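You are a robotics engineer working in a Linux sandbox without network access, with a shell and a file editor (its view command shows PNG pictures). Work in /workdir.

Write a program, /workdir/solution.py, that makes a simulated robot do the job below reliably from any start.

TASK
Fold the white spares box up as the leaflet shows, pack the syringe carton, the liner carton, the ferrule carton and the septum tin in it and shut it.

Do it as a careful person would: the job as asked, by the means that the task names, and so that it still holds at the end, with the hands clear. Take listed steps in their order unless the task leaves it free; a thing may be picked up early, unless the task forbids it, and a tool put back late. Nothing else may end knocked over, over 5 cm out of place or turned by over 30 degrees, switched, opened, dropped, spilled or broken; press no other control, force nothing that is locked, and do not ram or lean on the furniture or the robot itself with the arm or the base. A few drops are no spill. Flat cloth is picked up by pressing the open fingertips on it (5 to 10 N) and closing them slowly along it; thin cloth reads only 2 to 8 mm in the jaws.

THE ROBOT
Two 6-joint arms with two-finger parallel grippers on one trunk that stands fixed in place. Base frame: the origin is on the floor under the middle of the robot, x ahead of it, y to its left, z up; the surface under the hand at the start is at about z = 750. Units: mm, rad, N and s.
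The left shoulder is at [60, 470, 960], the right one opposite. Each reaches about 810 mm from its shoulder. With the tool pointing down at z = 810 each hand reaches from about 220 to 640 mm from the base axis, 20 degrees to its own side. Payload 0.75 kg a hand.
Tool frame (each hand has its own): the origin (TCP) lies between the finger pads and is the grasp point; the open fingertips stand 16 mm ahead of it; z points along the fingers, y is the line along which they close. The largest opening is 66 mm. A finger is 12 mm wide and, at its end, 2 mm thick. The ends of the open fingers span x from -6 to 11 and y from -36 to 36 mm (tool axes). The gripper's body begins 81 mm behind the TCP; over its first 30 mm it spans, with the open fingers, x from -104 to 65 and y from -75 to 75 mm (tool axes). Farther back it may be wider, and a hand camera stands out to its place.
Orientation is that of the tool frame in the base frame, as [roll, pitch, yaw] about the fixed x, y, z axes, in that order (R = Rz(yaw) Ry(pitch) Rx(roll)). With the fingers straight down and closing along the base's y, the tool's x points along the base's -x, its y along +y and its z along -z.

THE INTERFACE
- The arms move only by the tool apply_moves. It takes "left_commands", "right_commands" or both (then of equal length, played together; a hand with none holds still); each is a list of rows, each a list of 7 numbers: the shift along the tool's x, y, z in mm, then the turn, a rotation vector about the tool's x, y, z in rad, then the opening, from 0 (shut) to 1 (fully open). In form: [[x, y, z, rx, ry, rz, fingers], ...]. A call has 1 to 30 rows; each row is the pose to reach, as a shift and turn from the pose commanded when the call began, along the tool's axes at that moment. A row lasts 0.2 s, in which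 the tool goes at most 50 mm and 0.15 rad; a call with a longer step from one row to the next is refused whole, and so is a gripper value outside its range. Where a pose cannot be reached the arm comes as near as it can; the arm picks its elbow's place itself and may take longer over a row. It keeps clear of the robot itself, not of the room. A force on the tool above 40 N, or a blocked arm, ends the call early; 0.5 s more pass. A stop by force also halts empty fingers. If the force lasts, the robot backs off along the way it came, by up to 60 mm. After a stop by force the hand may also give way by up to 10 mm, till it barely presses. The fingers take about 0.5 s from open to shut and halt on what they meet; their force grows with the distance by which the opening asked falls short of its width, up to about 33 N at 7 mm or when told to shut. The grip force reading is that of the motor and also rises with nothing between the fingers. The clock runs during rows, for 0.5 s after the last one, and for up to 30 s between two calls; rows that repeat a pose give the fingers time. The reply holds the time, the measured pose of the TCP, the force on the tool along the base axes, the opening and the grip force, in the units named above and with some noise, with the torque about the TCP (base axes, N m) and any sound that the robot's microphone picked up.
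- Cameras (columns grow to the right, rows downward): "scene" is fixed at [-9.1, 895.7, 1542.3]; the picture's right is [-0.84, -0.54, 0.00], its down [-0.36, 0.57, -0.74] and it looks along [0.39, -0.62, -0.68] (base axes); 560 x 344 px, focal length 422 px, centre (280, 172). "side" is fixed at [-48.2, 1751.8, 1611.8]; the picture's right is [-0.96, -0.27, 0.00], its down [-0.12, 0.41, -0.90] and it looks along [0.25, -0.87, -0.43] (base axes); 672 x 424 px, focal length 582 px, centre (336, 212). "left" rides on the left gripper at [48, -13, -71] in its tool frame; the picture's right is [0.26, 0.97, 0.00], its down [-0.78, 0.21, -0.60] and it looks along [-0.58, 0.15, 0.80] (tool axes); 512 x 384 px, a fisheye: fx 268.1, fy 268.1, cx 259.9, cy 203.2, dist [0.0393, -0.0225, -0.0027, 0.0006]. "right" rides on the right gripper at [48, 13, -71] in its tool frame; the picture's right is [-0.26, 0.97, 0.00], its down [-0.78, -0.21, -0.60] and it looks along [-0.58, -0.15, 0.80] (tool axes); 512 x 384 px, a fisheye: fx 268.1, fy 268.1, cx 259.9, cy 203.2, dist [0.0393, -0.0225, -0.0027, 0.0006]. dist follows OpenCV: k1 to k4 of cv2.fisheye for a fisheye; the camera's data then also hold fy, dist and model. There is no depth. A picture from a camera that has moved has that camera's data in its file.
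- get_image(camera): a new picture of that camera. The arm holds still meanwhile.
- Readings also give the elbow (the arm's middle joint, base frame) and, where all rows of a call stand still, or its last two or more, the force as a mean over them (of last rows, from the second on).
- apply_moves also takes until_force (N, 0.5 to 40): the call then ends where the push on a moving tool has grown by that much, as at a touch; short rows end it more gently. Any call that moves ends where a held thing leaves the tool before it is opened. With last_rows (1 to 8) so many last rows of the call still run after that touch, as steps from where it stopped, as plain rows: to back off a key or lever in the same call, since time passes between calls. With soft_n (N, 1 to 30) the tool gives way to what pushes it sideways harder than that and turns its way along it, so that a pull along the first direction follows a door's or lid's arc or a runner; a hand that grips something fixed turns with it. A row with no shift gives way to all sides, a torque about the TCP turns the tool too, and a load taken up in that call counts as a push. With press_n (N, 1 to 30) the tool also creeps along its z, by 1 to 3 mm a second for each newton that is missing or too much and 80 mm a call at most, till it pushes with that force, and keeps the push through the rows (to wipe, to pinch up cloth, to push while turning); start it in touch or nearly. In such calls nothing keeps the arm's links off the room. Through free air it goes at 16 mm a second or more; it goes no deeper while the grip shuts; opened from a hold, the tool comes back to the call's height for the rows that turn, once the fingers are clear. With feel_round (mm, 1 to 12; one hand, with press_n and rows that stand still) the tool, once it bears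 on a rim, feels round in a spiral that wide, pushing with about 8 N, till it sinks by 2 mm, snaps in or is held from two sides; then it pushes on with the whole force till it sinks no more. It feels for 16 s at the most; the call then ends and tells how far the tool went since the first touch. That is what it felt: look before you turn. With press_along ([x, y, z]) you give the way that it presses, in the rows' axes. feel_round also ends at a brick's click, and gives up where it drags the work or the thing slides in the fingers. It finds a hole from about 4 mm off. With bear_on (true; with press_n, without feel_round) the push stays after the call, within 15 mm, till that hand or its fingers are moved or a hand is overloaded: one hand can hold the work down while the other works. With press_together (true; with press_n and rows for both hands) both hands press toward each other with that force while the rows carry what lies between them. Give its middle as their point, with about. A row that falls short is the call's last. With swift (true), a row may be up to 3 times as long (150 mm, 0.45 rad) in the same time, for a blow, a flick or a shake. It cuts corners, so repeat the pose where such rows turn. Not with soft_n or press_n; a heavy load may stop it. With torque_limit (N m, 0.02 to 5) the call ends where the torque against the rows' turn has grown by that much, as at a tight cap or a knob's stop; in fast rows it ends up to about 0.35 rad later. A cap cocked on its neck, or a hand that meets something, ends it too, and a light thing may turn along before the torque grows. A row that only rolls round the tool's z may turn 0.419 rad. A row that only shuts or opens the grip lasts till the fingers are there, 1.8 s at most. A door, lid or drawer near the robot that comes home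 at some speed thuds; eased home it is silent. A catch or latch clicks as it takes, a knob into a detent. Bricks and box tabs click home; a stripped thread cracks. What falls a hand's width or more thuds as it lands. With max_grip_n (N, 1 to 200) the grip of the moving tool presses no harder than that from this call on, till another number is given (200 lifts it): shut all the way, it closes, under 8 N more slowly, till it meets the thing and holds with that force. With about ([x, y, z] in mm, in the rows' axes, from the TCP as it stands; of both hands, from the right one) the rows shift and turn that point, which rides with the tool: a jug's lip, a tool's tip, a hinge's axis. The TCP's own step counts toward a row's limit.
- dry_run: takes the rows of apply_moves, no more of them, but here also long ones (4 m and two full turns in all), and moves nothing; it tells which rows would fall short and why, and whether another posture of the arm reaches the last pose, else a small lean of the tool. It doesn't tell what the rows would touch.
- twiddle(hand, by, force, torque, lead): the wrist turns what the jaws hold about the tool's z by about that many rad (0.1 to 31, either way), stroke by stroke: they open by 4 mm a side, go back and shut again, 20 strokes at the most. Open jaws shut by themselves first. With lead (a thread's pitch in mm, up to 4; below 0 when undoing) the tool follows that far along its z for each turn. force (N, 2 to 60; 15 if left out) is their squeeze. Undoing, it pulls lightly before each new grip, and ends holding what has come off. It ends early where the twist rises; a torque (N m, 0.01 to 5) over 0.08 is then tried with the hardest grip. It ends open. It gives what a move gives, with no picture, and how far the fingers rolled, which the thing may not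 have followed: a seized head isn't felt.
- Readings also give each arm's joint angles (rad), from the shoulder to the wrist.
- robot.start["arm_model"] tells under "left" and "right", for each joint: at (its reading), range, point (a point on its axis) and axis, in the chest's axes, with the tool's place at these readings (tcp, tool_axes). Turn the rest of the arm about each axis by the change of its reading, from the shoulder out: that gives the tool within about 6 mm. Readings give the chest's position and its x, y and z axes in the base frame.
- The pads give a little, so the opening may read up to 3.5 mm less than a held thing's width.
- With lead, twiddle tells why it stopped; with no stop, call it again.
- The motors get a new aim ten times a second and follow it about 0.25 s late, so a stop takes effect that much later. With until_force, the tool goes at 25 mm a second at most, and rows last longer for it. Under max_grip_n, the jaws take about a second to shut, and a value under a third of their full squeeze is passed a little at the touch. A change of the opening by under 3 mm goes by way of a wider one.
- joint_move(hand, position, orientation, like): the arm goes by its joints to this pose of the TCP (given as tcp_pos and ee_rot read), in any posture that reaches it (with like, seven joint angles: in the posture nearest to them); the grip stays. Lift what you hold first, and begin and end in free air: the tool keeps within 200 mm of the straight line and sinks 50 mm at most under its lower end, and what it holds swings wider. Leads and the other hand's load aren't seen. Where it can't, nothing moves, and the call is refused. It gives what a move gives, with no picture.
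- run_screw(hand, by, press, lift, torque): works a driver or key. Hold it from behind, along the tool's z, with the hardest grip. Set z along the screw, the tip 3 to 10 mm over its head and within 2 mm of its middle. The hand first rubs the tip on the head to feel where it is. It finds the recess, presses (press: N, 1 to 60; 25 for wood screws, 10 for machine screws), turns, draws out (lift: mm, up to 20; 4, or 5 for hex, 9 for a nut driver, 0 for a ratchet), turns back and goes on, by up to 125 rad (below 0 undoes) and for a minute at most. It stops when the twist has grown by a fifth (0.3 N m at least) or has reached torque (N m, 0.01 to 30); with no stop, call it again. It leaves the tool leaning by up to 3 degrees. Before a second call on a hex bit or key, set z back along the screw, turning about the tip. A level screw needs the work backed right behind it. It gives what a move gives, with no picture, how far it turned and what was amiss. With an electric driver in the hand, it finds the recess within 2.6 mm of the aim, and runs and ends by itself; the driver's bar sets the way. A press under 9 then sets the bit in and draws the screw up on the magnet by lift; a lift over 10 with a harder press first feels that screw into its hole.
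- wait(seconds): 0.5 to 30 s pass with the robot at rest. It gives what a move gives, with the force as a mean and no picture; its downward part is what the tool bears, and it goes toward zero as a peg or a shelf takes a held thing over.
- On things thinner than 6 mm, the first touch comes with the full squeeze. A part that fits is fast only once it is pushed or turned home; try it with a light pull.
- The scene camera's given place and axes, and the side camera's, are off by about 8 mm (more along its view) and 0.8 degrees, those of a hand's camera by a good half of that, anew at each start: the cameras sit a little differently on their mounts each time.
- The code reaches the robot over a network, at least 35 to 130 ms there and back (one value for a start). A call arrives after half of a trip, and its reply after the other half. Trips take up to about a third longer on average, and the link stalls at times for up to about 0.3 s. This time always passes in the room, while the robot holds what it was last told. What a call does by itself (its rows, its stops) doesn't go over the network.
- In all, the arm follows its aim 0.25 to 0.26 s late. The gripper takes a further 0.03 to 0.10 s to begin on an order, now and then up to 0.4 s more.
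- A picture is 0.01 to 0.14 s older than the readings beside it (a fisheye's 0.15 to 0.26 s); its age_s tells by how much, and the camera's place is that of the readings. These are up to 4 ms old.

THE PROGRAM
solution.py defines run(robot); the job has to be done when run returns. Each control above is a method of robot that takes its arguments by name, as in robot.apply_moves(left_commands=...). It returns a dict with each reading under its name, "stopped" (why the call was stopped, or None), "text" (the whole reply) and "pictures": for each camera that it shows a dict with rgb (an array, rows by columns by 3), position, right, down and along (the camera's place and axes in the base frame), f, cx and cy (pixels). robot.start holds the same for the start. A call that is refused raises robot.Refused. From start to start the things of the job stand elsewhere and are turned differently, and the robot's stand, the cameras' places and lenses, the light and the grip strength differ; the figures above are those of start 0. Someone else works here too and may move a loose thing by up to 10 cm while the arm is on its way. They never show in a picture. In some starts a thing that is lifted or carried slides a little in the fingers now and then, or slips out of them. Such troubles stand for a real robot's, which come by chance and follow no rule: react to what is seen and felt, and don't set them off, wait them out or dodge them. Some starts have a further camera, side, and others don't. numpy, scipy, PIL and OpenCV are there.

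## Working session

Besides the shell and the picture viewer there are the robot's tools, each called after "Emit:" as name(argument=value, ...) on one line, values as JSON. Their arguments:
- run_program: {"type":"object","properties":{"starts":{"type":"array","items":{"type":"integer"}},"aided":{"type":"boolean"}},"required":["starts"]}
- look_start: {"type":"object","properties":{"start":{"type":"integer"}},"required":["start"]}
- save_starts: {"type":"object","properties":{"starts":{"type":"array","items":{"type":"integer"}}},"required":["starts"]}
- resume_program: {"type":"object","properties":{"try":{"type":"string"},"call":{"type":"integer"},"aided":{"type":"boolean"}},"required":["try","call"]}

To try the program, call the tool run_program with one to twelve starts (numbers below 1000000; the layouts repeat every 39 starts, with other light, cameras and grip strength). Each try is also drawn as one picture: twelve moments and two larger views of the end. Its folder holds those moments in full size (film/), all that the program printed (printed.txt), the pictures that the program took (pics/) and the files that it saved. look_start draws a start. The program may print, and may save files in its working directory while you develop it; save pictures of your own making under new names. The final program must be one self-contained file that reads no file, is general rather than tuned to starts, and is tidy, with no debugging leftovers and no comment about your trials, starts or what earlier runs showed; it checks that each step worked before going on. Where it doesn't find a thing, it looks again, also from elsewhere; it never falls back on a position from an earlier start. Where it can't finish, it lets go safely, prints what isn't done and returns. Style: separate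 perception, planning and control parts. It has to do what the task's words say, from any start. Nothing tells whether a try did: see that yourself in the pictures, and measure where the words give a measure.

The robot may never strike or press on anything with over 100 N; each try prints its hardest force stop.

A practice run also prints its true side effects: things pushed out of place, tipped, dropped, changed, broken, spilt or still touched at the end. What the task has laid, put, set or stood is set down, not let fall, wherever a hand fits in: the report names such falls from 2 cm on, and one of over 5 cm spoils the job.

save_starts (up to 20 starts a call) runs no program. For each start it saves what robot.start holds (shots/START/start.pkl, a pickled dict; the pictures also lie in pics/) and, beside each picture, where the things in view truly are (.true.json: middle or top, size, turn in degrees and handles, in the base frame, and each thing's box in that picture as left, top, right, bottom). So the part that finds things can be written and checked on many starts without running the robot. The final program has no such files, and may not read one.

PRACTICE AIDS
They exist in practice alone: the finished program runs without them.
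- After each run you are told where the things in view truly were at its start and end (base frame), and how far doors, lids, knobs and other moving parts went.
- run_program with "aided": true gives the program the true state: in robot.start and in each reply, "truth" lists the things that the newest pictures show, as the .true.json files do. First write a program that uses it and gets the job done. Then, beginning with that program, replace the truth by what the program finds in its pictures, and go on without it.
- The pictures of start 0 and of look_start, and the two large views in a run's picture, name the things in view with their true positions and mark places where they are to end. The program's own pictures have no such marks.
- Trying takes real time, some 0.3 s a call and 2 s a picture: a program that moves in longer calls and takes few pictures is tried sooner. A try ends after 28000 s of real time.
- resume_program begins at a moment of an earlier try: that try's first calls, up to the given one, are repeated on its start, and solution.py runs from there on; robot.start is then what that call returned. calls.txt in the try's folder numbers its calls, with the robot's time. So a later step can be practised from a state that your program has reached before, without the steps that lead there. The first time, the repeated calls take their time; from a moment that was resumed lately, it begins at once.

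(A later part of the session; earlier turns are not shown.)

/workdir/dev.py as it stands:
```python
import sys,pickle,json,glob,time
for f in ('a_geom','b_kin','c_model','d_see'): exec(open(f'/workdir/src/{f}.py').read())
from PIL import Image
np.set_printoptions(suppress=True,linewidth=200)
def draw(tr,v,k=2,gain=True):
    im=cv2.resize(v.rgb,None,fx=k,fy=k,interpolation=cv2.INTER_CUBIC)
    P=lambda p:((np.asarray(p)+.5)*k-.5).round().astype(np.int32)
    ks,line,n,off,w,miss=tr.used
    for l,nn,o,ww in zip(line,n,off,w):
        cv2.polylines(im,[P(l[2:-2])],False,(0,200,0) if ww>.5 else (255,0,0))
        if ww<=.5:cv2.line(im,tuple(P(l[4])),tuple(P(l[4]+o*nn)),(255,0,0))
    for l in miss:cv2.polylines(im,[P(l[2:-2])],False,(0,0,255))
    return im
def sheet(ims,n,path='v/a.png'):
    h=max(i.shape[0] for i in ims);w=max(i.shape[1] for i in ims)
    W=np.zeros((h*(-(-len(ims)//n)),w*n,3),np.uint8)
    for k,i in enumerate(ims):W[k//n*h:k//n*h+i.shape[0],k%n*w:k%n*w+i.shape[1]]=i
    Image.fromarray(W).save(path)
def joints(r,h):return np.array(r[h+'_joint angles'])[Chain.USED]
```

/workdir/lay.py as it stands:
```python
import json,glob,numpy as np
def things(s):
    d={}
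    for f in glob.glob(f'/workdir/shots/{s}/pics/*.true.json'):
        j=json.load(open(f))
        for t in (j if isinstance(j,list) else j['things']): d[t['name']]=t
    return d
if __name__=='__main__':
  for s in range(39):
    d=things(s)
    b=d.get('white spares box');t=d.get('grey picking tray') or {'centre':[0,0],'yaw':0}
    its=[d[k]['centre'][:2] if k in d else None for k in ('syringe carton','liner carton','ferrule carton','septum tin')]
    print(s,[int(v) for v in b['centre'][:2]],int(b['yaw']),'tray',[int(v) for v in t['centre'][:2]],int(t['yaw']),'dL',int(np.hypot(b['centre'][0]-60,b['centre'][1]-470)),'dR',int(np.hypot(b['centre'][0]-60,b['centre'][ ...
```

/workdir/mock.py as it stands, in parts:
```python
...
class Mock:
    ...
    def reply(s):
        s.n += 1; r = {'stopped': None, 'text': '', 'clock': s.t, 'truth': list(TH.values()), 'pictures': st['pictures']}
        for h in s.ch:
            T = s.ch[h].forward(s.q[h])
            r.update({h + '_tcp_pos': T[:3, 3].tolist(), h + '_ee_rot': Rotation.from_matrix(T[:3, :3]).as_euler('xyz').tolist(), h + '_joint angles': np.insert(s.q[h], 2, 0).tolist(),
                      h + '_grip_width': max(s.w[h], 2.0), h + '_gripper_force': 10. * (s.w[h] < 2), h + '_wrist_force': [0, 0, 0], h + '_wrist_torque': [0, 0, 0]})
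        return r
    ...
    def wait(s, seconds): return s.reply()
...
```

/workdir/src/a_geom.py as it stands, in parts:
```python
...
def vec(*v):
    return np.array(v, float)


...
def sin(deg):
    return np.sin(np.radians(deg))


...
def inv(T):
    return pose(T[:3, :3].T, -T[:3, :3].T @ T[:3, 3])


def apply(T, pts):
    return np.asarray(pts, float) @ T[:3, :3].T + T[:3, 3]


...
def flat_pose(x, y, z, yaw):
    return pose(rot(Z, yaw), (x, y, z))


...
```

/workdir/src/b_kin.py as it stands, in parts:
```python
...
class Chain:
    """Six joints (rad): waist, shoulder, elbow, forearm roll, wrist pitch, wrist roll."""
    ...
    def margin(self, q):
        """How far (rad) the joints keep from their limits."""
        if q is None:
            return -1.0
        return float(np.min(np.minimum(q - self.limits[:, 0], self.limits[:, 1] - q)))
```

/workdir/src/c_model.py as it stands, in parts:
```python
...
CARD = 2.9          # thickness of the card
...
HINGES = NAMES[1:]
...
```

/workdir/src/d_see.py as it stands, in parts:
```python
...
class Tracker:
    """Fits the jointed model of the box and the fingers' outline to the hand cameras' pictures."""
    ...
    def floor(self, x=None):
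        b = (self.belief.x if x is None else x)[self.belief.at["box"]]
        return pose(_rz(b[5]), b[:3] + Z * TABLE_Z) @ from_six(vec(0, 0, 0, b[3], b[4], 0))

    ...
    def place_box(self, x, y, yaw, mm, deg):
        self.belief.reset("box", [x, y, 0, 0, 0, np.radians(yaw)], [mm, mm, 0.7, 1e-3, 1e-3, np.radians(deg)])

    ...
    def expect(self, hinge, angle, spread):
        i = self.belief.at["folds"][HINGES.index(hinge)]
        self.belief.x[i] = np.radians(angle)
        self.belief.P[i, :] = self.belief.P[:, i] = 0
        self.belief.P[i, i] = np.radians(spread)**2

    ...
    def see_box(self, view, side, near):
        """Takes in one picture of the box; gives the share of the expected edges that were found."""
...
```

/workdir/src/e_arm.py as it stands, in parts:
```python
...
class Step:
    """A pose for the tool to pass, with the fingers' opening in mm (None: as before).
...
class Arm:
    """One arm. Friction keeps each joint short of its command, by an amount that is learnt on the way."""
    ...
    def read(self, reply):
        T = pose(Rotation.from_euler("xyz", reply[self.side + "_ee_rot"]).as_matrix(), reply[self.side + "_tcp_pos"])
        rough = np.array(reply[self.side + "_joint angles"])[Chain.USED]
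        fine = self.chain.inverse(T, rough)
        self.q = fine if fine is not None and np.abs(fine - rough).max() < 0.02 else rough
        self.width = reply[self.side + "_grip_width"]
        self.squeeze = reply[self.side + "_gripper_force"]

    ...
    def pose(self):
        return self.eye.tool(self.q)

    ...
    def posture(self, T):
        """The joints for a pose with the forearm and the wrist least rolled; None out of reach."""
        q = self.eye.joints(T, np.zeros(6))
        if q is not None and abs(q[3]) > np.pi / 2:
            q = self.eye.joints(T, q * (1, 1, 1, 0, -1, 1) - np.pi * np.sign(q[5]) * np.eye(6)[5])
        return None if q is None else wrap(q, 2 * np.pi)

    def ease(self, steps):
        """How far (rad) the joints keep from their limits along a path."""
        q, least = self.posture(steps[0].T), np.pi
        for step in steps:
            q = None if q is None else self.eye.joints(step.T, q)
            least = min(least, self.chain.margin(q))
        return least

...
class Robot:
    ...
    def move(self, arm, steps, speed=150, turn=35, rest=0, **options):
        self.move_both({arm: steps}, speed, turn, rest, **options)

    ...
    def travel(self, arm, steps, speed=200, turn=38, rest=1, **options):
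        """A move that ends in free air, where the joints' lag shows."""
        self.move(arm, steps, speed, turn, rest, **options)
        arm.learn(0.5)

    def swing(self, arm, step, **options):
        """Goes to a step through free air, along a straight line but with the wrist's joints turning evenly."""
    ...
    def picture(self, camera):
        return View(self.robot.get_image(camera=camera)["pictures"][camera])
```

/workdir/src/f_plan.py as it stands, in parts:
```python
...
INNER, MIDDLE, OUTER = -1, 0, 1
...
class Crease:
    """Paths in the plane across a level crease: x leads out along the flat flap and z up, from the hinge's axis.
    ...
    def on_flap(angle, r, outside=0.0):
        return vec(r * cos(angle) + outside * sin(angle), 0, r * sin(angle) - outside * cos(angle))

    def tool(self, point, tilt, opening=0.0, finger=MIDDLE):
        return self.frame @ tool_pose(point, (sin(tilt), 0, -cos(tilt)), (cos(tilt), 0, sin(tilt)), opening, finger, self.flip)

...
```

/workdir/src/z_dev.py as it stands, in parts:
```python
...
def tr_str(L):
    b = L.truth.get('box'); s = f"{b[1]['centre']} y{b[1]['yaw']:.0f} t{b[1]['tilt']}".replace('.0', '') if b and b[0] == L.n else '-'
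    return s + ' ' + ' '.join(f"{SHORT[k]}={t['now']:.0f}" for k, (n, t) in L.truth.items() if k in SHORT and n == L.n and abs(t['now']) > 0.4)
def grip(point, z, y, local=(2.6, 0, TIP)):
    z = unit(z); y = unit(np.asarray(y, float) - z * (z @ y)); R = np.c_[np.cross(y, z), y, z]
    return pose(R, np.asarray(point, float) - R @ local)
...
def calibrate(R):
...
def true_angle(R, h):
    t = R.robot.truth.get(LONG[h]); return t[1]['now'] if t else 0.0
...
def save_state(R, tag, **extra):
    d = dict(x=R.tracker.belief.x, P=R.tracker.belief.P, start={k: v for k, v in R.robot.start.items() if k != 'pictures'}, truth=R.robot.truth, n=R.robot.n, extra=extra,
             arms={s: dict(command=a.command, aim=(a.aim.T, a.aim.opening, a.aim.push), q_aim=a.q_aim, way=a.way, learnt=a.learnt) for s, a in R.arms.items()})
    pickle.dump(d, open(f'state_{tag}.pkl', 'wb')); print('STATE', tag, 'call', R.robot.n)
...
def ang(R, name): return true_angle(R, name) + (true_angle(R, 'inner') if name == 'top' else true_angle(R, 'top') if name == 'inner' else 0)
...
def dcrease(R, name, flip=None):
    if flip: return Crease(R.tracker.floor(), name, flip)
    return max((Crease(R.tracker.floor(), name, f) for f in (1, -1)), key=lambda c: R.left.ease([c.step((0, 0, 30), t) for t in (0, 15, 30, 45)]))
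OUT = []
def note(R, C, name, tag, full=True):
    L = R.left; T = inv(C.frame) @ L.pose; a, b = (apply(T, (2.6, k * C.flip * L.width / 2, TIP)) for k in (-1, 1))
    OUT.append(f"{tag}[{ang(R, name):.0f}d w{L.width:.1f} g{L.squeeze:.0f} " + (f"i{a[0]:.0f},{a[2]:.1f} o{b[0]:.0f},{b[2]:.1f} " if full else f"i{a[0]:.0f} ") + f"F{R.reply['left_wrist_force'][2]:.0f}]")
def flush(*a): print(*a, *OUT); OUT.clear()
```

View /workdir/runs/020_start0/film.png

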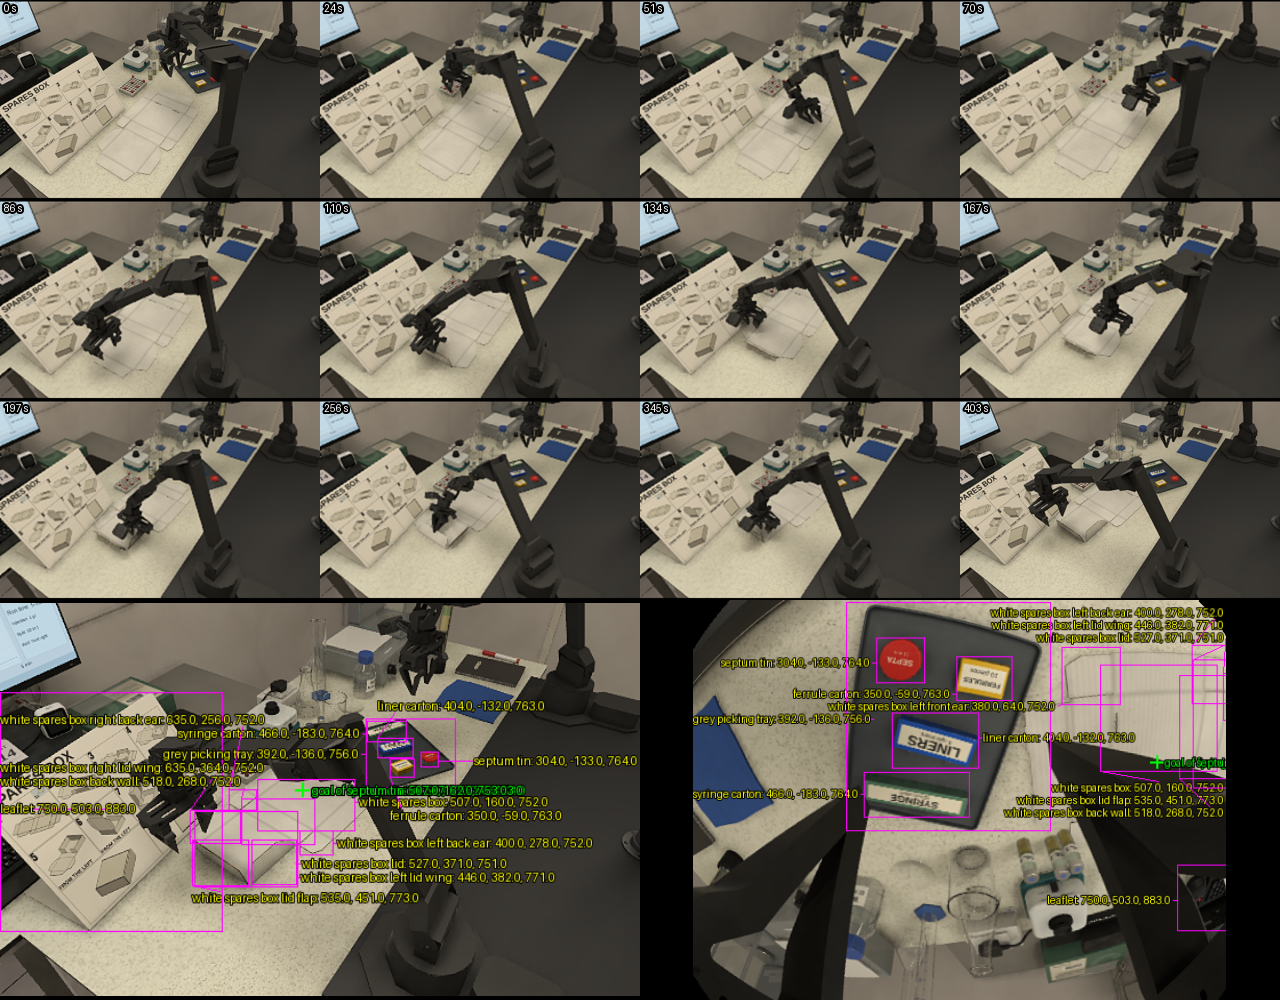

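```bash
cd /workdir; ls -t exp; ls runs; for f in e8 e9 e10; do echo "== $f"; cat exp/$f.py | cut -c1-260; done
```

```text
e13.py
lib.py
e12.py
e11.py
e10.py
e9.py
e8.py
e7.py
e6.py
e5.py
e4.py
e3.py
e2.py
e1.py
003_start0
004_start0
004_start3
004_start5
005_start0
006_start0
007_start0
007_start117
007_start156
007_start195
007_start39
007_start78
008_start0
008_start39
008_start78
009_start17
009_start56
010_start134
010_start17
010_start56
010_start95
011_start134
011_start17
011_start56
011_start95
012_start0
013_start0
014_start0
015_start0
016_start0
017_start0
018_start0
019_start0
020_start0
== e8
def experiment(R):
    calibrate(R); tr, L = R.tracker, R.left
    def ang(name): return true_angle(R, name) + (true_angle(R, 'inner') if name == 'top' else 0)
    def look(name, T, mm=8):
        R.swing(L, Step(T, 66), max_grip_n=200); tr.box_may_move(mm, 2)
        v = R.picture('left')
        for h in HINGES: tr.expect(h, true_angle(R, h), 1.5)
        return tr.see_box(v, 'left', L.q)
    def crease(name, flip=None):
        if flip: return Crease(tr.floor(), name, flip)
        return max((Crease(tr.floor(), name, f) for f in (1, -1)), key=lambda c: L.ease([c.step((0, 0, 30), t) for t in (0, 15, 30, 45)]))
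    for name in ('side_l', 'side_r', 'top', 'wing_l', 'flap', 'wing_r'):
        C = crease(name); n = C.length; out = []
        def st(tag):
            T = inv(C.frame) @ L.pose; a, b = (apply(T, (2.6, k * C.flip * L.width / 2, TIP)) for k in (-1, 1))
            out.append(f"{tag}[{ang(name):.0f}d w{L.width:.1f} g{L.squeeze:.0f} i{a[0]:.0f},{a[2]:.1f} o{b[0]:.0f},{b[2]:.1f} F{R.reply['left_wrist_force'][2]:.0f}]")
        def flush(): print(name, *out); out.clear()
        try:
            for attempt in range(3):
                look(name, C.tool((n / 2, 0, 85), 0)); C = crease(name, C.flip)
                d = min(5.5, 62 - n); w = n + d + 4; r0 = -2.6; P = vec(-d, 0, CARD / 2)
                R.travel(L, [C.step(P + 20 * Z, r0, w, INNER)]); R.travel(L, [C.step(P + 7 * Z, r0, w, INNER)], speed=40)
                R.move(L, [C.step(P, r0, w, INNER, 3.5)], speed=25, rest=1); st('touch')
                tr.touch('left', L.q, (2.6, -C.flip * L.width / 2, TIP), CARD); C = crease(name, C.flip)
                dep = 4.0; c = n - 7
                R.move(L, [Step(C.tool(P, r0, w, INNER), c, dep)], rest=3); st('shut')
                w = min(L.width + 2, n + d); P = vec(n - w, 0, CARD / 2)
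                R.move(L, [Step(C.tool(P, r, w, INNER), c, dep) for r in (5, 12, 22, 32, 42)], turn=25); st('roll')
                ok = L.squeeze > 3
                R.move(L, [C.step(P + 8 * Z, 42, 66, INNER)], rest=1)
                R.move(L, [C.step((n / 2, 0, 60), 25, 66)]); st('up'); flush()
                if ok: break
            look(name, C.tool((n / 2, 0, 85), 0), 12); C = crease(name, C.flip); a0 = tr.angles()[name] + (tr.angles()['inner'] if name == 'top' else 0); st(f'est{a0:.0f}')
            a0 = max(a0, 10); E = C.on_flap(a0, n, CARD / 2); zt = 3.5; h = E[2] - zt; w = E[0] + 12
            R.travel(L, [C.step((E[0] + 6, 0, zt + 20), 0, w, OUTER)]); R.travel(L, [C.step((E[0] + 6, 0, zt), 0, w, OUTER)], speed=40); st('fork')
            def fork(a):
                E = C.on_flap(a, n, CARD / 2); w = h / np.tan(np.radians(a)) + CARD / sin(a)
                return Step(C.tool(E - h * Z, 0, w, OUTER), 0)
            R.move(L, [fork(a0)], rest=4, max_grip_n=6); st('met')
            for part in ((a0 + 4, a0 + 8, 32), (40, 50), (62, 76, 90)):
                R.move(L, [fork(a) for a in part], speed=25); st('f')
            r = n - h; flush()
            R.move(L, [Step(C.tool(C.on_flap(a, r), a - 90), 0) for a in (95, 105, 120, 135)]); st('135')
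            R.move(L, [C.step(C.on_flap(a, r, CARD / 2), t, w, OUTER) for a, t, w in ((137, 42, 10), (140, 30, 22), (145, 15, 30), (150, -3, 30))], max_grip_n=200); st('150')
            R.move(L, [C.step(C.on_flap(a, r, CARD / 2), -3, 30, OUTER) for a in (160, 170)], speed=40); st('170')
            R.move(L, [C.step((-r, 0, CARD * 1.5), -3, 30, OUTER, 2.0)], speed=30, rest=2); st('flat')
            R.move(L, [C.step(C.on_flap(a, r, CARD / 2), -3, 30, OUTER) for a in (170, 155, 140, 125, 110, 100, 90, 80)], speed=50); st('back')
            R.move(L, [C.step(C.on_flap(80, r) + 40 * Z, 0, 30, OUTER)])
            look(name, C.tool((0, 0, 110), 0), 12); st('rest'); flush()
        except Trouble as e:
            flush(); print('TROUBLE', e); R.move(L, [Step(pose(None, Z * 80) @ L.aim.T, 66)], max_grip_n=200)
        print('   ', tr_str(R.robot))
    save_state(R, 'a'); R.robot.wait(seconds=20); R.picture('scene'); print(tr_str(R.robot))
== e9
def experiment(R):
    calibrate(R); tr, L = R.tracker, R.left
    var = [(16, 4, 4, -2.6), (16, 4, 0, -2.6), (10, 3, 4, -2.6), (16, 3, 4, -1.2), (10, 2, 6, -1.2), (16, 7, 4, -2.6), (6, 2, 4, -2.0), (20, 4, 8, -2.0)]
    for name in ('side_r', 'side_l', 'inner', 'wing_l', 'wing_r'):
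        C = dcrease(R, name); n = C.length
        for k, (N, ex, drag, r0) in enumerate(var if name in ('side_r', 'side_l', 'inner') else var[::2]):
            try:
                dlook(R, C.tool((n / 2, 0, 70), 0)); C = dcrease(R, name, C.flip)
                d = min(12, 61.5 - n); w = n + d + 4; P = vec(-d, 0, CARD / 2)
                R.travel(L, [C.step(P + 20 * Z, r0, w, INNER), C.step(P + 7 * Z, r0, w, INNER)], speed=100)
                R.move(L, [C.step(P, r0, w, INNER, N)], speed=25, rest=1); note(R, C, name, 't')
                if k == 0: tr.touch('left', L.q, (2.6, -C.flip * L.width / 2, TIP), CARD); C = dcrease(R, name, C.flip)
                c = n + d - ex - 1; w = n + d - 1
                R.move(L, [Step(C.tool(P - X * drag / 3, r0, w, INNER), c, N)], rest=3); note(R, C, name, 's', False)
                R.move(L, [Step(C.tool(P - X * drag * f, r, w, INNER), c, N) for r, f in ((2, .55), (7, .8), (12, 1))], turn=20); note(R, C, name, 'r', False)
                R.move(L, [Step(C.tool(P - X * drag + 8 * Z, 8, w, INNER), c), C.step(P + 25 * Z, 5, 66, INNER)])
            except Trouble as e:
                OUT.append(str(e)[:70]); R.move(L, [Step(pose(None, Z * 30) @ L.aim.T, 66)])
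            flush(name, N, ex, drag, r0)
== e10
def pinch(R, name, C, N=16, roll=42, sweep=14, rc=-2.2, ex=4, light=5):
    tr, L = R.tracker, R.left; n = C.length
    w = min(66, n + 16); tip = (2.6, C.flip * w / 2, TIP); low = -CARD / 2
    R.travel(L, [C.step((n + 5, 0, 20), -7, w, OUTER), C.step((n + 5, 0, 5), -7, w, OUTER)], speed=100)
    R.move(L, [C.step((n + 5, 0, low), -7, w, OUTER, 9)], speed=25, rest=1); note(R, C, name, 't')
    tr.touch('left', L.q, tip, 0); C = dcrease(R, name, C.flip)
    R.move(L, [C.step((n + 5, 0, low), -7, w, OUTER, light), C.step((n + 5 - sweep, 0, low), -7, w, OUTER, light)], speed=30); note(R, C, name, 'sw')
    x = min(apply(inv(C.frame) @ L.pose, tip)[0], n); P = vec(x - 4 - w, 0, CARD / 2)
    R.move(L, [C.step((x - 4, 0, low), rc, w, OUTER, N)], speed=25, turn=15); note(R, C, name, 'p')
    c = w - ex
    R.move(L, [Step(C.tool((x - 4, 0, low), rc, w - ex + 2, OUTER), c, N)], rest=2); note(R, C, name, 's', False)
    w = c + 2; P = vec(x - 4 - w, 0, CARD / 2); d = w - n
    def span(t): return d * cos(t) + np.sqrt(n * n - (d * sin(t))**2)
    rolls = [r for r in (0, 3, 7, 12, 22, 32, 42) if r <= roll]
    R.move(L, [Step(C.tool(P - X * r / 8, r, span(r), INNER), c, N) for r in rolls[:4]], turn=18); note(R, C, name, 'r', False)
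    if roll > 12:
        c = min(c - 3, span(roll) - 3)
        R.move(L, [Step(C.tool(P - X * r / 8, r, span(r), INNER), c, N * (1 - r / 100)) for r in rolls[4:]], turn=25); note(R, C, name, 'R', False)
    ok = L.squeeze > 2
    R.move(L, [Step(C.tool(P + 12 * Z + 4 * X, roll, span(roll), INNER), c), C.step((n / 2, 0, 60), roll * .6, 66)])
    return ok
def experiment(R):
    calibrate(R); tr, L = R.tracker, R.left
    var = [dict(), dict(rc=-3), dict(rc=-1.4), dict(N=10), dict(sweep=20, light=8), dict(ex=6)]
    for k, v in enumerate(var):
        for name in ('side_r', 'side_l') + (('inner', 'flap') if k < 3 else ('wing_r', 'wing_l') if k < 5 else ()):
            C = dcrease(R, name); n = C.length
            try:
                dlook(R, C.tool((n / 2, 0, 70), 0), 10); C = dcrease(R, name, C.flip)
                pinch(R, name, C, roll=12, **v)
            except Trouble as e:
                OUT.append(str(e)[:70]); R.move(L, [Step(pose(None, Z * 30) @ L.aim.T, 66)])
            flush(name, *v.items())
    print(tr_str(R.robot))
```

```bash
cd /workdir; cat > an13.py <<'EOF'
exec(open('dev.py').read()); exec(open('src/e_arm.py').read()); exec(open('src/f_plan.py').read())
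st=pickle.load(open('shots/0/start.pkl','rb')); ch=Chain(st,'left'); tr=Tracker({'left':ch}); L=Arm(st,'left',ch,tr.eyes['left'])
def quality(Ts):
    q=L.posture(Ts[0]); m=9; step=0; p=9
    for T in Ts:
        if q is None: return (-1,0,0)
        q2=L.eye.joints(T,q)
        if q2 is None: return (-1,0,0)
        step=max(step,np.abs(q2-q).max()); q=q2; m=min(m,ch.margin(q)); p=min(p,abs(q[4]))
    return m,p,step
for c in ((370,235,0),(370,180,0),(370,300,0),(370,380,0),(370,235,15),(370,235,-15),(370,300,15),(370,300,-15),(370,300,30),(400,300,30),(370,380,20),(370,380,-20)):
    F=flat_pose(c[0],c[1],750,c[2]); out=[]
    for name in ('side_l','side_r','inner','flap','wing_l','wing_r'):
        r=[]
        for f in (1,-1):
            C=Crease(F,name,f); r.append(quality([C.tool(C.on_flap(a,C.length-12),a-90) for a in range(90,151,5)]))
        b=max(r); out.append(f"{name} {b[0]:.2f}/{b[1]:.2f}/{b[2]:.2f}")
    print(c,*out)
from lay import things
for s in range(0,39):
    d=things(s); t=d.get('grey picking tray'); b=d['white spares box']
    if not t: print(s,'no tray'); continue
    T=flat_pose(*t['centre'][:2],0,t['yaw']); sz=np.array(t['size'][:2])/2
    P=apply(T,[(a*sz[0],e*sz[1],0) for a in(-1,1) for e in(-1,1)]); k=P[:,1].argmax()
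    print(s,[int(v) for v in b['centre'][:2]],int(b['yaw']),'tray top',P[k,:2].round().astype(int),[(k[:9],[int(v) for v in x['centre'][:2]]) for k,x in d.items() if k in('leaflet','prep rack')],end=' | ' if s%2==0 else '\n')
EOF
python3 an13.py
```

```text
(370, 235, 0) side_l 0.27/0.70/0.11 side_r 0.61/0.42/0.36 inner 0.54/0.55/0.25 flap 0.53/0.66/0.18 wing_l 0.39/0.54/0.11 wing_r 0.45/0.07/1.11
(370, 180, 0) side_l 0.19/0.77/0.11 side_r 0.54/0.51/0.28 inner 0.42/0.54/0.26 flap 0.49/0.66/0.18 wing_l 0.38/0.55/0.11 wing_r 0.32/0.14/0.98
(370, 300, 0) side_l 0.33/0.63/0.10 side_r 0.64/0.30/0.49 inner 0.57/0.57/0.24 flap 0.56/0.64/0.19 wing_l 0.39/0.54/0.11 wing_r 0.46/0.08/1.52
(370, 380, 0) side_l 0.38/0.59/0.10 side_r 0.38/0.16/0.80 inner 0.59/0.61/0.22 flap 0.58/0.61/0.21 wing_l 0.36/0.57/0.10 wing_r 0.52/0.21/0.66
(370, 235, 15) side_l 0.32/0.73/0.14 side_r 0.57/0.57/0.24 inner 0.50/0.40/0.36 flap 0.55/0.56/0.22 wing_l 0.39/0.50/0.13 wing_r 0.34/0.18/0.74
(370, 235, -15) side_l 0.23/0.68/0.11 side_r 0.56/0.26/0.60 inner 0.52/0.68/0.19 flap 0.51/0.72/0.16 wing_l 0.27/0.61/0.11 wing_r 0.21/0.12/1.21
(370, 300, 15) side_l 0.37/0.66/0.14 side_r 0.62/0.45/0.32 inner 0.59/0.45/0.32 flap 0.58/0.58/0.22 wing_l 0.36/0.49/0.10 wing_r 0.13/0.07/1.44
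(370, 300, -15) side_l 0.31/0.62/0.11 side_r 0.31/0.16/0.97 inner 0.55/0.67/0.19 flap 0.54/0.67/0.19 wing_l 0.29/0.62/0.11 wing_r 0.50/0.22/0.68
(370, 300, 30) side_l 0.40/0.70/0.16 side_r 0.60/0.58/0.23 inner 0.58/0.32/0.48 flap 0.41/0.51/0.26 wing_l 0.23/0.48/0.19 wing_r 0.21/0.20/0.78
(400, 300, 30) side_l 0.34/0.73/0.14 side_r 0.57/0.60/0.23 inner 0.51/0.35/0.41 flap 0.50/0.53/0.24 wing_l 0.33/0.49/0.16 wing_r 0.29/0.21/0.69
(370, 380, 20) side_l 0.41/0.61/0.14 side_r 0.60/0.36/0.42 inner 0.61/0.48/0.30 flap 0.60/0.57/0.22 wing_l 0.37/0.50/0.10 wing_r 0.30/0.05/1.35
(370, 380, -20) side_l 0.37/0.58/0.11 side_r 0.03/0.04/1.34 inner 0.55/0.67/0.18 flap 0.55/0.59/0.23 wing_l 0.24/0.69/0.11 wing_r 0.58/0.40/0.37
0 [412, 257] 0 tray top [335  15] [] | 1 [455, 260] 32 tray top [380 -13] []
2 [460, 215] -14 tray top [566  11] [] | 3 [389, 211] -4 tray top [464 -16] []
4 [398, 273] -10 tray top [383  60] [] | 5 [435, 283] 15 tray top [413  47] []
6 [367, 315] 31 tray top [346 112] [] | 7 [377, 279] 0 tray top [531  68] []
8 [434, 267] 9 tray top [591 -12] [] | 9 [392, 211] -6 tray top [ 316 -107] []
10 [393, 181] -7 tray top [309 -13] [] | 11 [451, 300] 6 tray top [363  37] []
12 no tray
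13 [459, 167] 7 tray top [456 -56] []
14 [374, 104] -10 tray top [353 -95] [] | 15 [431, 269] -7 tray top [456  29] []
16 [375, 393] 15 tray top [238 119] [] | 17 [490, 296] 0 tray top [466  55] []
18 no tray
19 [396, 392] 29 tray top [417 166] []
20 [379, 278] 6 tray top [324  22] [] | 21 [472, 215] 1 tray top [585 -87] []
22 [342, 217] -17 tray top [477   7] [] | 23 [445, 290] -1 tray top [378  -1] []
24 [341, 173] 29 tray top [ 485 -121] [] | 25 [348, 224] -13 tray top [271 -15] []
26 [415, 230] -12 tray top [471  24] [] | 27 [404, 256] -8 tray top [436  40] []
28 [381, 252] 12 tray top [361   6] [] | 29 [484, 197] 1 tray top [411 -80] []
30 [377, 207] -10 tray top [260 -34] [] | 31 [442, 306] 0 tray top [466  81] []
32 no tray
33 [434, 235] 30 tray top [309  10] []
34 [374, 211] -5 tray top [ 437 -128] [] | 35 [484, 242] 11 tray top [431 -24] []
36 [470, 337] 15 tray top [465 103] [] | 37 [454, 216] 0 tray top [396 -23] []
38 [356, 263] 3 tray top [458 -28] [] | 
```

```bash
cd /workdir; cat > exp/lib.py <<'EOF'
def tilt_of(R, C):
    T = inv(C.frame) @ R.left.pose; return np.degrees(np.arctan2(T[0, 2], -T[2, 2]))
def mom(R, C): return (inv(C.frame)[:3, :3] @ R.reply['left_wrist_torque'])[1]
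def fz(R): return R.reply['left_wrist_force'][2]
def tlook(R, T, opening=66):
    """A look with the truth as a prior."""
    tr, L = R.tracker, R.left
    R.swing(L, Step(T, opening), max_grip_n=200); v = R.picture('left'); b = R.robot.truth['box'][1]
    tr.place_box(*b['centre'][:2], b['yaw'], 4, 1.2)
    for h in HINGES: tr.expect(h, true_angle(R, h), 1.5)
    s = tr.see_box(v, 'left', L.q); OUT.append(f"see{s:.2f}"); return s
def drag(R, x, y, yaw, at=(0, 0), N=10):
    L = R.left; A = R.tracker.floor(); B = flat_pose(x, y, A[2, 3], yaw); g = grip((*at, CARD), -Z, Y)
    R.swing(L, Step(pose(None, 60 * Z) @ A @ g, 66)); R.travel(L, [Step(pose(None, 7 * Z) @ A @ g)])
    R.move(L, [Step(A @ g, 66, N)], speed=25, rest=1); OUT.append(f"F{fz(R):.0f}")
    R.move(L, [Step(B @ g, 66, N)], speed=50, turn=15, rest=1); OUT.append(f"F{fz(R):.0f}")
    R.move(L, [Step(pose(None, 40 * Z) @ B @ g)]); flush('drag', x, y, yaw, tr_str(R.robot))
def pinch(R, name, C, want=20, d=9, ex=7, t0=-3.2, roll=42, force=200):
    tr, L = R.tracker, R.left; n = C.length - (3 if name in ('top', 'inner') else 0) * 0
    d = min(d, 61.5 - n); w = n + d + 4; P = vec(-d, 0, CARD / 2)
    R.travel(L, [C.step(P + 20 * Z, t0, w, INNER), C.step(P + 7 * Z, t0, w, INNER)], speed=100)
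    N = 10
    R.move(L, [C.step(P, t0, w, INNER, N)], speed=25, rest=1)
    for _ in range(4):
        if fz(R) > want - 2: break
        N += min(want - fz(R), 8); R.move(L, [C.step(P, t0, w, INNER, N)], speed=25, rest=1)
    OUT.append(f"N{N:.0f} {tilt_of(R, C):.1f}/{mom(R, C):.1f}"); note(R, C, name, 't')
    c = n + d - ex
    R.move(L, [Step(C.tool(P, t0, w, INNER), c, N)], rest=3, max_grip_n=force); note(R, C, name, f's{mom(R, C):.1f}', False)
    w = min(L.width + 2, n + d); P = vec(n - w, 0, CARD / 2); c = min(c, L.width - 2)
    R.move(L, [Step(C.tool(P - X * max(r, 0) / 8, r, w, INNER), c - r / 14, N) for r in (2, 7, 12, 22, 32, 42) if r <= roll], turn=25); note(R, C, name, 'R', False)
    ok = L.squeeze > 2
    R.move(L, [Step(C.tool(P + 12 * Z, roll, w, INNER), c), C.step((n / 2, 0, 60), roll * .6, 66)], max_grip_n=200)
    return ok
def fork(R, name, C, a0, upto=90):
    L = R.left; n = C.length
    E = C.on_flap(a0, n, CARD / 2); zt = 3.0; h = E[2] - zt; w = min(E[0] + 12, 66)
    R.travel(L, [C.step((E[0] + 5, 0, zt + 20), 0, w, OUTER), C.step((E[0] + 5, 0, zt + 5), 0, w, OUTER)], speed=100)
    R.move(L, [C.step((E[0] + 5, 0, zt), 0, w, OUTER)], speed=30)
    def at(a, opening=0):
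        E = C.on_flap(a, n, CARD / 2); w = h / np.tan(np.radians(a)) + CARD / sin(a)
        return Step(C.tool(E - h * Z, 0, min(w, E[0]), OUTER), opening)
    R.move(L, [at(a0)], rest=2); note(R, C, name, 'met')
    for part in ((a0 + 4, a0 + 8, 32), (40, 50), (62, 76, 90)):
        R.move(L, [at(a) for a in part], speed=40); note(R, C, name, 'f', False)
    return n - h
def fold(R, name, C, r, top, hold=15):
    L = R.left
    R.move(L, [Step(C.tool(C.on_flap(a, r), a - 90), 0) for a in np.linspace(90, top, 7)[1:]], turn=25, rest=1); note(R, C, name, f'{top}')
    R.robot.wait(seconds=hold); note(R, C, name, 'held', False); back = 0.6 * top
    R.move(L, [Step(C.tool(C.on_flap(a, r), a - 90), 0) for a in np.linspace(top, back, 7)[1:]], turn=25)
    R.move(L, [Step(L.aim.T, 20)], rest=2); R.move(L, [Step(pose(None, 50 * Z) @ L.aim.T, 20)]); note(R, C, name, 'rest', False)
def raise_flap(R, name, flip=None):
    L = R.left; C = dcrease(R, name, flip)
    for k, v in enumerate([dict(), dict(d=5.5), dict(want=24, t0=-4), dict(d=12, force=8, ex=9), dict(), dict(d=5.5, t0=-2.5)] * 2):
        tlook(R, C.tool((C.length / 2, 0, 85), 0)); C = dcrease(R, name, C.flip); a0 = ang(R, name)
        if a0 > 11: break
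        try: pinch(R, name, C, **v)
        except Trouble as e:
            OUT.append('TR ' + str(e)[:70]); R.move(L, [Step(pose(None, 60 * Z) @ L.pose, 66)], max_grip_n=200)
        flush(name, *v.items())
    r = fork(R, name, C, a0); flush(name, 'fork')
    return C, r
EOF
cat > exp/e14.py <<'EOF'
def experiment(R):
    calibrate(R); tr, L = R.tracker, R.left
    drag(R, 375, 260, 12); save_state(R, 'a')
    for name in ('side_l', 'side_r'):
        tlook(R, tr.floor() @ grip((0, 0, 130), -Z, Y)); C = Crease(tr.floor(), name)
        flip = max((1, -1), key=lambda f: L.ease([Crease(tr.floor(), name, f).step(C.on_flap(a, 40), a - 90) for a in range(90, 151, 10)]))
        C, r = raise_flap(R, name, flip); fold(R, name, C, r, 146); flush(name, flip, tr_str(R.robot))
        save_state(R, name)
    tlook(R, tr.floor() @ grip((0, 0, 130), -Z, Y)); flush(tr_str(R.robot)); save_state(R, 'b')
EOF
./mk e14; python3 mock.py 0; tail -5 /tmp/mock_start0/more.txt | cut -c1-200
```

```text
ok
side_l ('d', 5.5) see0.90 N42 -3.2/0.0 t[0d w62.7 g0 i-6,-9.8 o57,-13.3 F0] s0.0[0d w51.7 g0 i-0 F0] R[0d w46.7 g0 i-4 F0]
side_l ('want', 24) ('t0', -4) see0.90 N42 -4.0/0.0 t[0d w65.5 g0 i-8,-9.8 o57,-14.4 F0] s0.0[0d w54.5 g0 i-3 F0] R[0d w49.5 g0 i-7 F0]
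side_l ('d', 12) ('force', 8) ('ex', 9) see0.90 N42 -3.2/0.0 t[0d w65.5 g0 i-8,-9.8 o57,-13.5 F0] s0.0[0d w52.5 g0 i-2 F0] R[0d w47.5 g0 i-5 F0]
side_l see0.90 N42 -3.2/0.0 t[0d w65.5 g0 i-8,-9.8 o57,-13.5 F0] s0.0[0d w54.5 g0 i-3 F0] R[0d w49.5 g0 i-7 F0]
side_l ('d', 5.5) ('t0', -2.5) see0.90 N42 -2.5/0.0 t[0d w62.7 g0 i-6,-9.8 o57,-12.5 F0] s0.0[0d w51.7 g0 i-0 F0] R[0d w46.7 g0 i-4 F0]solution.py:1037: RuntimeWarning: divide by zero encountered in scalar divide
  E = C.on_flap(a, n, CARD / 2); w = h / np.tan(np.radians(a)) + CARD / sin(a)
solution.py:1037: RuntimeWarning: invalid value encountered in scalar add
  E = C.on_flap(a, n, CARD / 2); w = h / np.tan(np.radians(a)) + CARD / sin(a)
Traceback (most recent call last):
  File "/workdir/mock.py", line 42, in <module>
    g['run'](m); sys.stdout = sys.__stdout__
    ~~~~~~~~^^^
  File "solution.py", line 977, in run
    try: experiment(R)
         ~~~~~~~~~~^^^
  File "solution.py", line 1066, in experiment
    C, r = raise_flap(R, name, flip); fold(R, name, C, r, 146); flush(name, flip, tr_str(R.robot))
           ~~~~~~~~~~^^^^^^^^^^^^^^^
  File "solution.py", line 1058, in raise_flap
    r = fork(R, name, C, a0); flush(name, 'fork')
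  File "solution.py", line 1039, in fork
    R.move(L, [at(a0)], rest=2); note(R, C, name, 'met')
    ~~~~~~^^^^^^^^^^^^^^^^^^^^^
  File "solution.py", line 835, in move
    self.move_both({arm: steps}, speed, turn, rest, **options)
    ~~~~~~~~~~~~~~^^^^^^^^^^^^^^^^^^^^^^^^^^^^^^^^^^^^^^^^^^^^
  File "solution.py", line 840, in move_both
    rows = arm.sample(steps, speed, turn)
  File "solution.py", line 765, in sample
    n = max(1, int(np.ceil(seconds / 0.2 - 1e-6)))
               ~~~^^^^^^^^^^^^^^^^^^^^^^^^^^^^^^^
ValueError: cannot convert float NaN to integer
```

```bash
cd /workdir; sed -i 's/r = fork(R, name, C, a0); flush/r = fork(R, name, C, max(a0, 11)); flush/' exp/lib.py; ./mk e14; python3 mock.py 0; tail -2 /tmp/mock_start0/more.txt | cut -c1-200
```

```text
ok
mock end 391 s 276 calls
[412, 257, 751] y0 t0  see0.90
STATE b call 308
```

Emit:
run_program(starts=[0], aided=true)

```text
start 0: the program ran to its end; ended at 386 s after 237 calls; force stops 5, the hardest at 44 N; side effects: prep rack was pushed out of place; picture: runs/021_start0/film.png
truly, at the start (base frame, mm): white spares box middle [412.0, 257.0, 751.0], turned 0.0 degrees; syringe carton middle [466.0, -183.0, 764.0], turned -121.0 degrees; white spares box inside top [412.0, 259.0, 753.0], turned 0.0 degrees; liner carton middle [404.0, -131.0, 763.0], turned -126.0 degrees; ferrule carton middle [351.0, -59.0, 763.0], turned -119.0 degrees; septum tin middle [304.0, -132.0, 764.0], turned -123.0 degrees; grey picking tray middle [392.0, -135.0, 756.0], turned -123.0 degrees; white spares box left side middle [294.0, 257.0, 751.0], turned to 0.0 degrees (shut 90.0, open 0.0); white spares box front wall middle [413.0, 149.0, 751.0], turned to -0.0 degrees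 (shut 90.0, open 0.0); white spares box left front ear middle [295.0, 149.0, 751.0], turned to -0.0 degrees (shut 90.0, open 0.0); white spares box wall top middle [413.0, 119.0, 751.0], turned to -0.0 degrees (shut 90.0, open 0.0); white spares box inner wall middle [413.0, 90.0, 751.0], turned to -0.0 degrees (shut 90.0, open 0.0); white spares box back wall middle [412.0, 366.0, 751.0], turned to -0.0 degrees (shut 90.0, open 0.0); white spares box left back ear middle [294.0, 364.0, 751.0], turned to 0.0 degrees (shut 90.0, open 0.0); headspace cap middle [605.0, -64.0, 821.0], turned -90.0 degrees; white spares box right side middle [530.0, 258.0, 751.0], turned to 0.0 degrees (shut 90.0, open 0.0)
truly, at the end (base frame, mm): white spares box middle [486.0, 232.0, 752.0], turned 4.0 degrees; syringe carton middle [466.0, -183.0, 764.0], turned -121.0 degrees; white spares box inside top [486.0, 234.0, 753.0], turned 4.0 degrees; liner carton middle [404.0, -131.0, 763.0], turned -126.0 degrees; ferrule carton middle [351.0, -59.0, 763.0], turned -119.0 degrees; septum tin middle [304.0, -132.0, 764.0], turned -123.0 degrees; white spares box back wall middle [479.0, 340.0, 752.0], turned to -0.0 degrees (shut 90.0, open 0.0); white spares box left side middle [368.0, 224.0, 755.0], turned to 8.0 degrees (shut 90.0, open 0.0); white spares box front wall middle [493.0, 124.0, 752.0], turned to 0.1 degrees (shut 90.0, open 0.0); white spares box right side middle [604.0, 239.0, 752.0], turned to -0.2 degrees (shut 90.0, open 0.0); white spares box left back ear middle [362.0, 332.0, 755.0], turned to 0.1 degrees (shut 90.0, open 0.0); white spares box wall top middle [495.0, 94.0, 752.0], turned to -0.0 degrees (shut 90.0, open 0.0); white spares box right back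 ear middle [597.0, 347.0, 752.0], turned to 1.1 degrees (shut 90.0, open 0.0); vial cap middle [656.0, 197.0, 782.0], turned -78.0 degrees; white spares box left front ear middle [375.0, 117.0, 755.0], turned to 0.1 degrees (shut 90.0, open 0.0); sample vial middle [656.0, 197.0, 768.0], turned -78.0 degrees
truly, parts that move: white spares box left side turns from 90 (shut) to 0 (open) degrees: 0 at the start, 0 to 9 on the way, 8 at the end; white spares box front wall turns from 90 (shut) to 0 (open) degrees: -0 at the start, -0 to 0.4 on the way, 0.1 at the end; white spares box left front ear turns from 90 (shut) to 0 (open) degrees: -0 at the start, -0 to 0.4 on the way, 0.1 at the end; white spares box wall top turns from 90 (shut) to 0 (open) degrees: -0 at the start, -0.1 to -0 on the way, -0 at the end; white spares box inner wall turns from 90 (shut) to 0 (open) degrees: -0 at the start, -0.1 to -0 on the way, -0.1 at the end; white spares box back wall turns from 90 (shut) to 0 (open) degrees: -0 at the start, -0 to 0.2 on the way, -0 at the end; white spares box left back ear turns from 90 (shut) to 0 (open) degrees: 0 at the start, 0 to 0.3 on the way, 0.1 at the end; white spares box right side turns from 90 (shut) to 0 (open) degrees: 0 at the start, -0.2 to 1.2 on the way, -0.2 at the end
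```

```bash
cd /workdir; tail -n +9 runs/021_start0/more.txt | cut -c1-330
```

```text
drag 375 260 12 [383, 256, 751] y0 t0  F16 F13
STATE a call 16
side_l see0.93 see0.96 N10 -3.2/-1.2 t[0d w65.9 g0 i-9,2.5 o57,-1.1 F26] TR stopped in row 1 (left hand): the force on the tool passed its limit a
side_l ('d', 5.5) see1.00 N16 -3.7/-1.2 t[0d w63.5 g1 i-6,3.1 o58,-1.0 F24] s-1.3[0d w53.2 g6 i4 F28] R[0d w48.1 g0 i-7 F4]
side_l ('want', 24) ('t0', -4) see0.93 N10 -4.3/-1.4 t[0d w65.9 g0 i-8,3.8 o57,-1.2 F31] TR stopped in row 1 (left hand): the force on the tool passed its limit a
side_l ('d', 12) ('force', 8) ('ex', 9) see0.98 N14 -3.7/-0.5 t[0d w65.7 g0 i-10,3.1 o55,-1.1 F20] s-1.6[0d w53.9 g6 i1 F37] R[0d w49.8 g0 i-6 F5]
side_l see0.95 N10 -3.4/-1.1 t[0d w66.0 g0 i-9,3.2 o57,-0.7 F22] s-1.2[0d w56.6 g5 i0 F28] R[0d w50.8 g0 i-7 F5]
side_l ('d', 5.5) ('t0', -2.5) see0.97 N15 -2.6/-0.6 t[0d w62.9 g0 i-6,1.8 o57,-1.1 F24] s-0.4[0d w55.0 g12 i-2 F25] R[3d w48.4 g0 i-4 F8]
side_l see0.97 N10 -3.3/-1.1 t[3d w66.0 g0 i-9,2.9 o57,-0.9 F23] s-1.2[3d w56.4 g5 i0 F27] R[3d w50.8 g0 i-8 F5]
side_l ('d', 5.5) see0.97 N10 -3.3/-1.1 t[3d w63.2 g1 i-5,2.7 o58,-0.9 F22] s-0.9[3d w51.3 g2 i3 F23] R[4d w46.0 g0 i-2 F5]
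side_l ('want', 24) ('t0', -4) see1.00 N10 -4.2/-1.2 t[4d w66.1 g0 i-9,4.2 o57,-0.6 F25] TR stopped in row 1 (left hand): the force on the tool passed its limit a
side_l ('d', 12) ('force', 8) ('ex', 9) see1.00 N10 -3.2/-1.2 t[4d w66.1 g0 i-9,3.2 o57,-0.6 F24] s-1.3[4d w55.6 g6 i1 F32] R[4d w48.9 g0 i-4 F7]
side_l see1.00 N10 -3.5/-0.7 t[4d w65.9 g0 i-7,3.0 o59,-1.0 F23] s-0.9[4d w56.8 g5 i1 F26] R[4d w50.7 g0 i-5 F7]
side_l ('d', 5.5) ('t0', -2.5) see0.95 N10 -2.8/-1.0 t[4d w63.2 g0 i-6,2.3 o57,-0.8 F22] s-0.3[4d w53.7 g8 i-1 F22] R[9d w47.9 g0 i-2 F10]
side_l fork met[6d w0.0 g21 i26,8.3 o26,8.3 F-3] f[7d w0.0 g21 i37 F-8] f[7d w0.0 g21 i32 F-9] f[7d w0.0 g21 i2 F1]
side_l 1 [463, 246, 752] y3 t0 side_l=7 146[7d w0.0 g21 i-37,24.5 o-37,24.5 F5] held[7d w0.0 g21 i-37 F5] rest[7d w20.1 g0 i-8 F-9]
STATE side_l call 114
side_r see0.89 see1.00 N19 -3.2/-0.0 t[0d w64.2 g0 i-7,1.0 o57,-2.5 F20] s1.0[0d w57.1 g7 i-1 F18] R[1d w53.4 g0 i2 F7]
side_r ('d', 5.5) see1.00 N21 -2.7/0.5 t[1d w62.4 g0 i-2,0.3 o60,-2.6 F18] s0.5[1d w55.0 g10 i2 F18] R[0d w46.8 g0 i6 F8]
side_r ('want', 24) ('t0', -4) see1.00 TR stopped in row 2 (left hand): the force on the tool passed its limit a
side_r ('d', 12) ('force', 8) ('ex', 9) see0.97 N30 -1.8/1.3 t[0d w66.1 g0 i-1,0.8 o66,-1.2 F21] s1.3[1d w60.4 g9 i2 F20] R[1d w48.6 g0 i5 F8]
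side_r see0.97 N18 -2.8/0.1 t[1d w64.3 g0 i-5,1.1 o59,-2.1 F19] s0.8[1d w57.2 g9 i-1 F16] R[0d w50.3 g0 i4 F8]
side_r ('d', 5.5) ('t0', -2.5) see1.00 N22 -1.7/1.2 t[0d w64.2 g4 i-1,0.8 o63,-1.2 F20] s1.1[0d w53.6 g8 i5 F18] R[0d w47.9 g0 i7 F7]
side_r see1.00 TR stopped in row 2 (left hand): the force on the tool passed its limit a
side_r ('d', 5.5) see1.00 N24 -2.1/1.1 t[0d w64.4 g4 i0,1.4 o65,-1.0 F19] s1.2[0d w54.5 g7 i5 F20] R[1d w51.5 g0 i9 F8]
side_r ('want', 24) ('t0', -4) see0.97 TR the left arm cannot reach [599. 240. 767.]
side_r ('d', 12) ('force', 8) ('ex', 9) see0.97 N24 -2.0/1.3 t[1d w66.2 g0 i-3,1.0 o63,-1.3 F19] s0.8[1d w58.8 g9 i3 F16] R[1d w48.4 g0 i4 F6]
side_r see0.97 TR the left arm cannot reach [602. 238. 767.]
side_r ('d', 5.5) ('t0', -2.5) see0.65 N28 -0.2/0.2 t[-0d w61.6 g0 i5,2.2 o66,1.9 F16] s0.4[0d w53.1 g5 i10 F16] R[0d w45.7 g0 i7 F9]
side_r fork met[-0d w0.0 g25 i32,7.4 o32,7.4 F2] f[-0d w0.0 g26 i39 F-7] f[-0d w0.0 g25 i31 F-4] f[-0d w0.0 g26 i1 F-4]
side_r 1 [486, 232, 752] y4 t0 ear_rb=1 ear_rf=1 146[-0d w0.0 g26 i-36,31.7 o-36,31.7 F5] held[-0d w0.0 g26 i-36 F5] rest[-0d w20.0 g0 i-8 F-7]
STATE side_r call 235
[486, 232, 752] y4 t0 side_l=8 ear_rb=1 see0.94
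STATE b call 237
```

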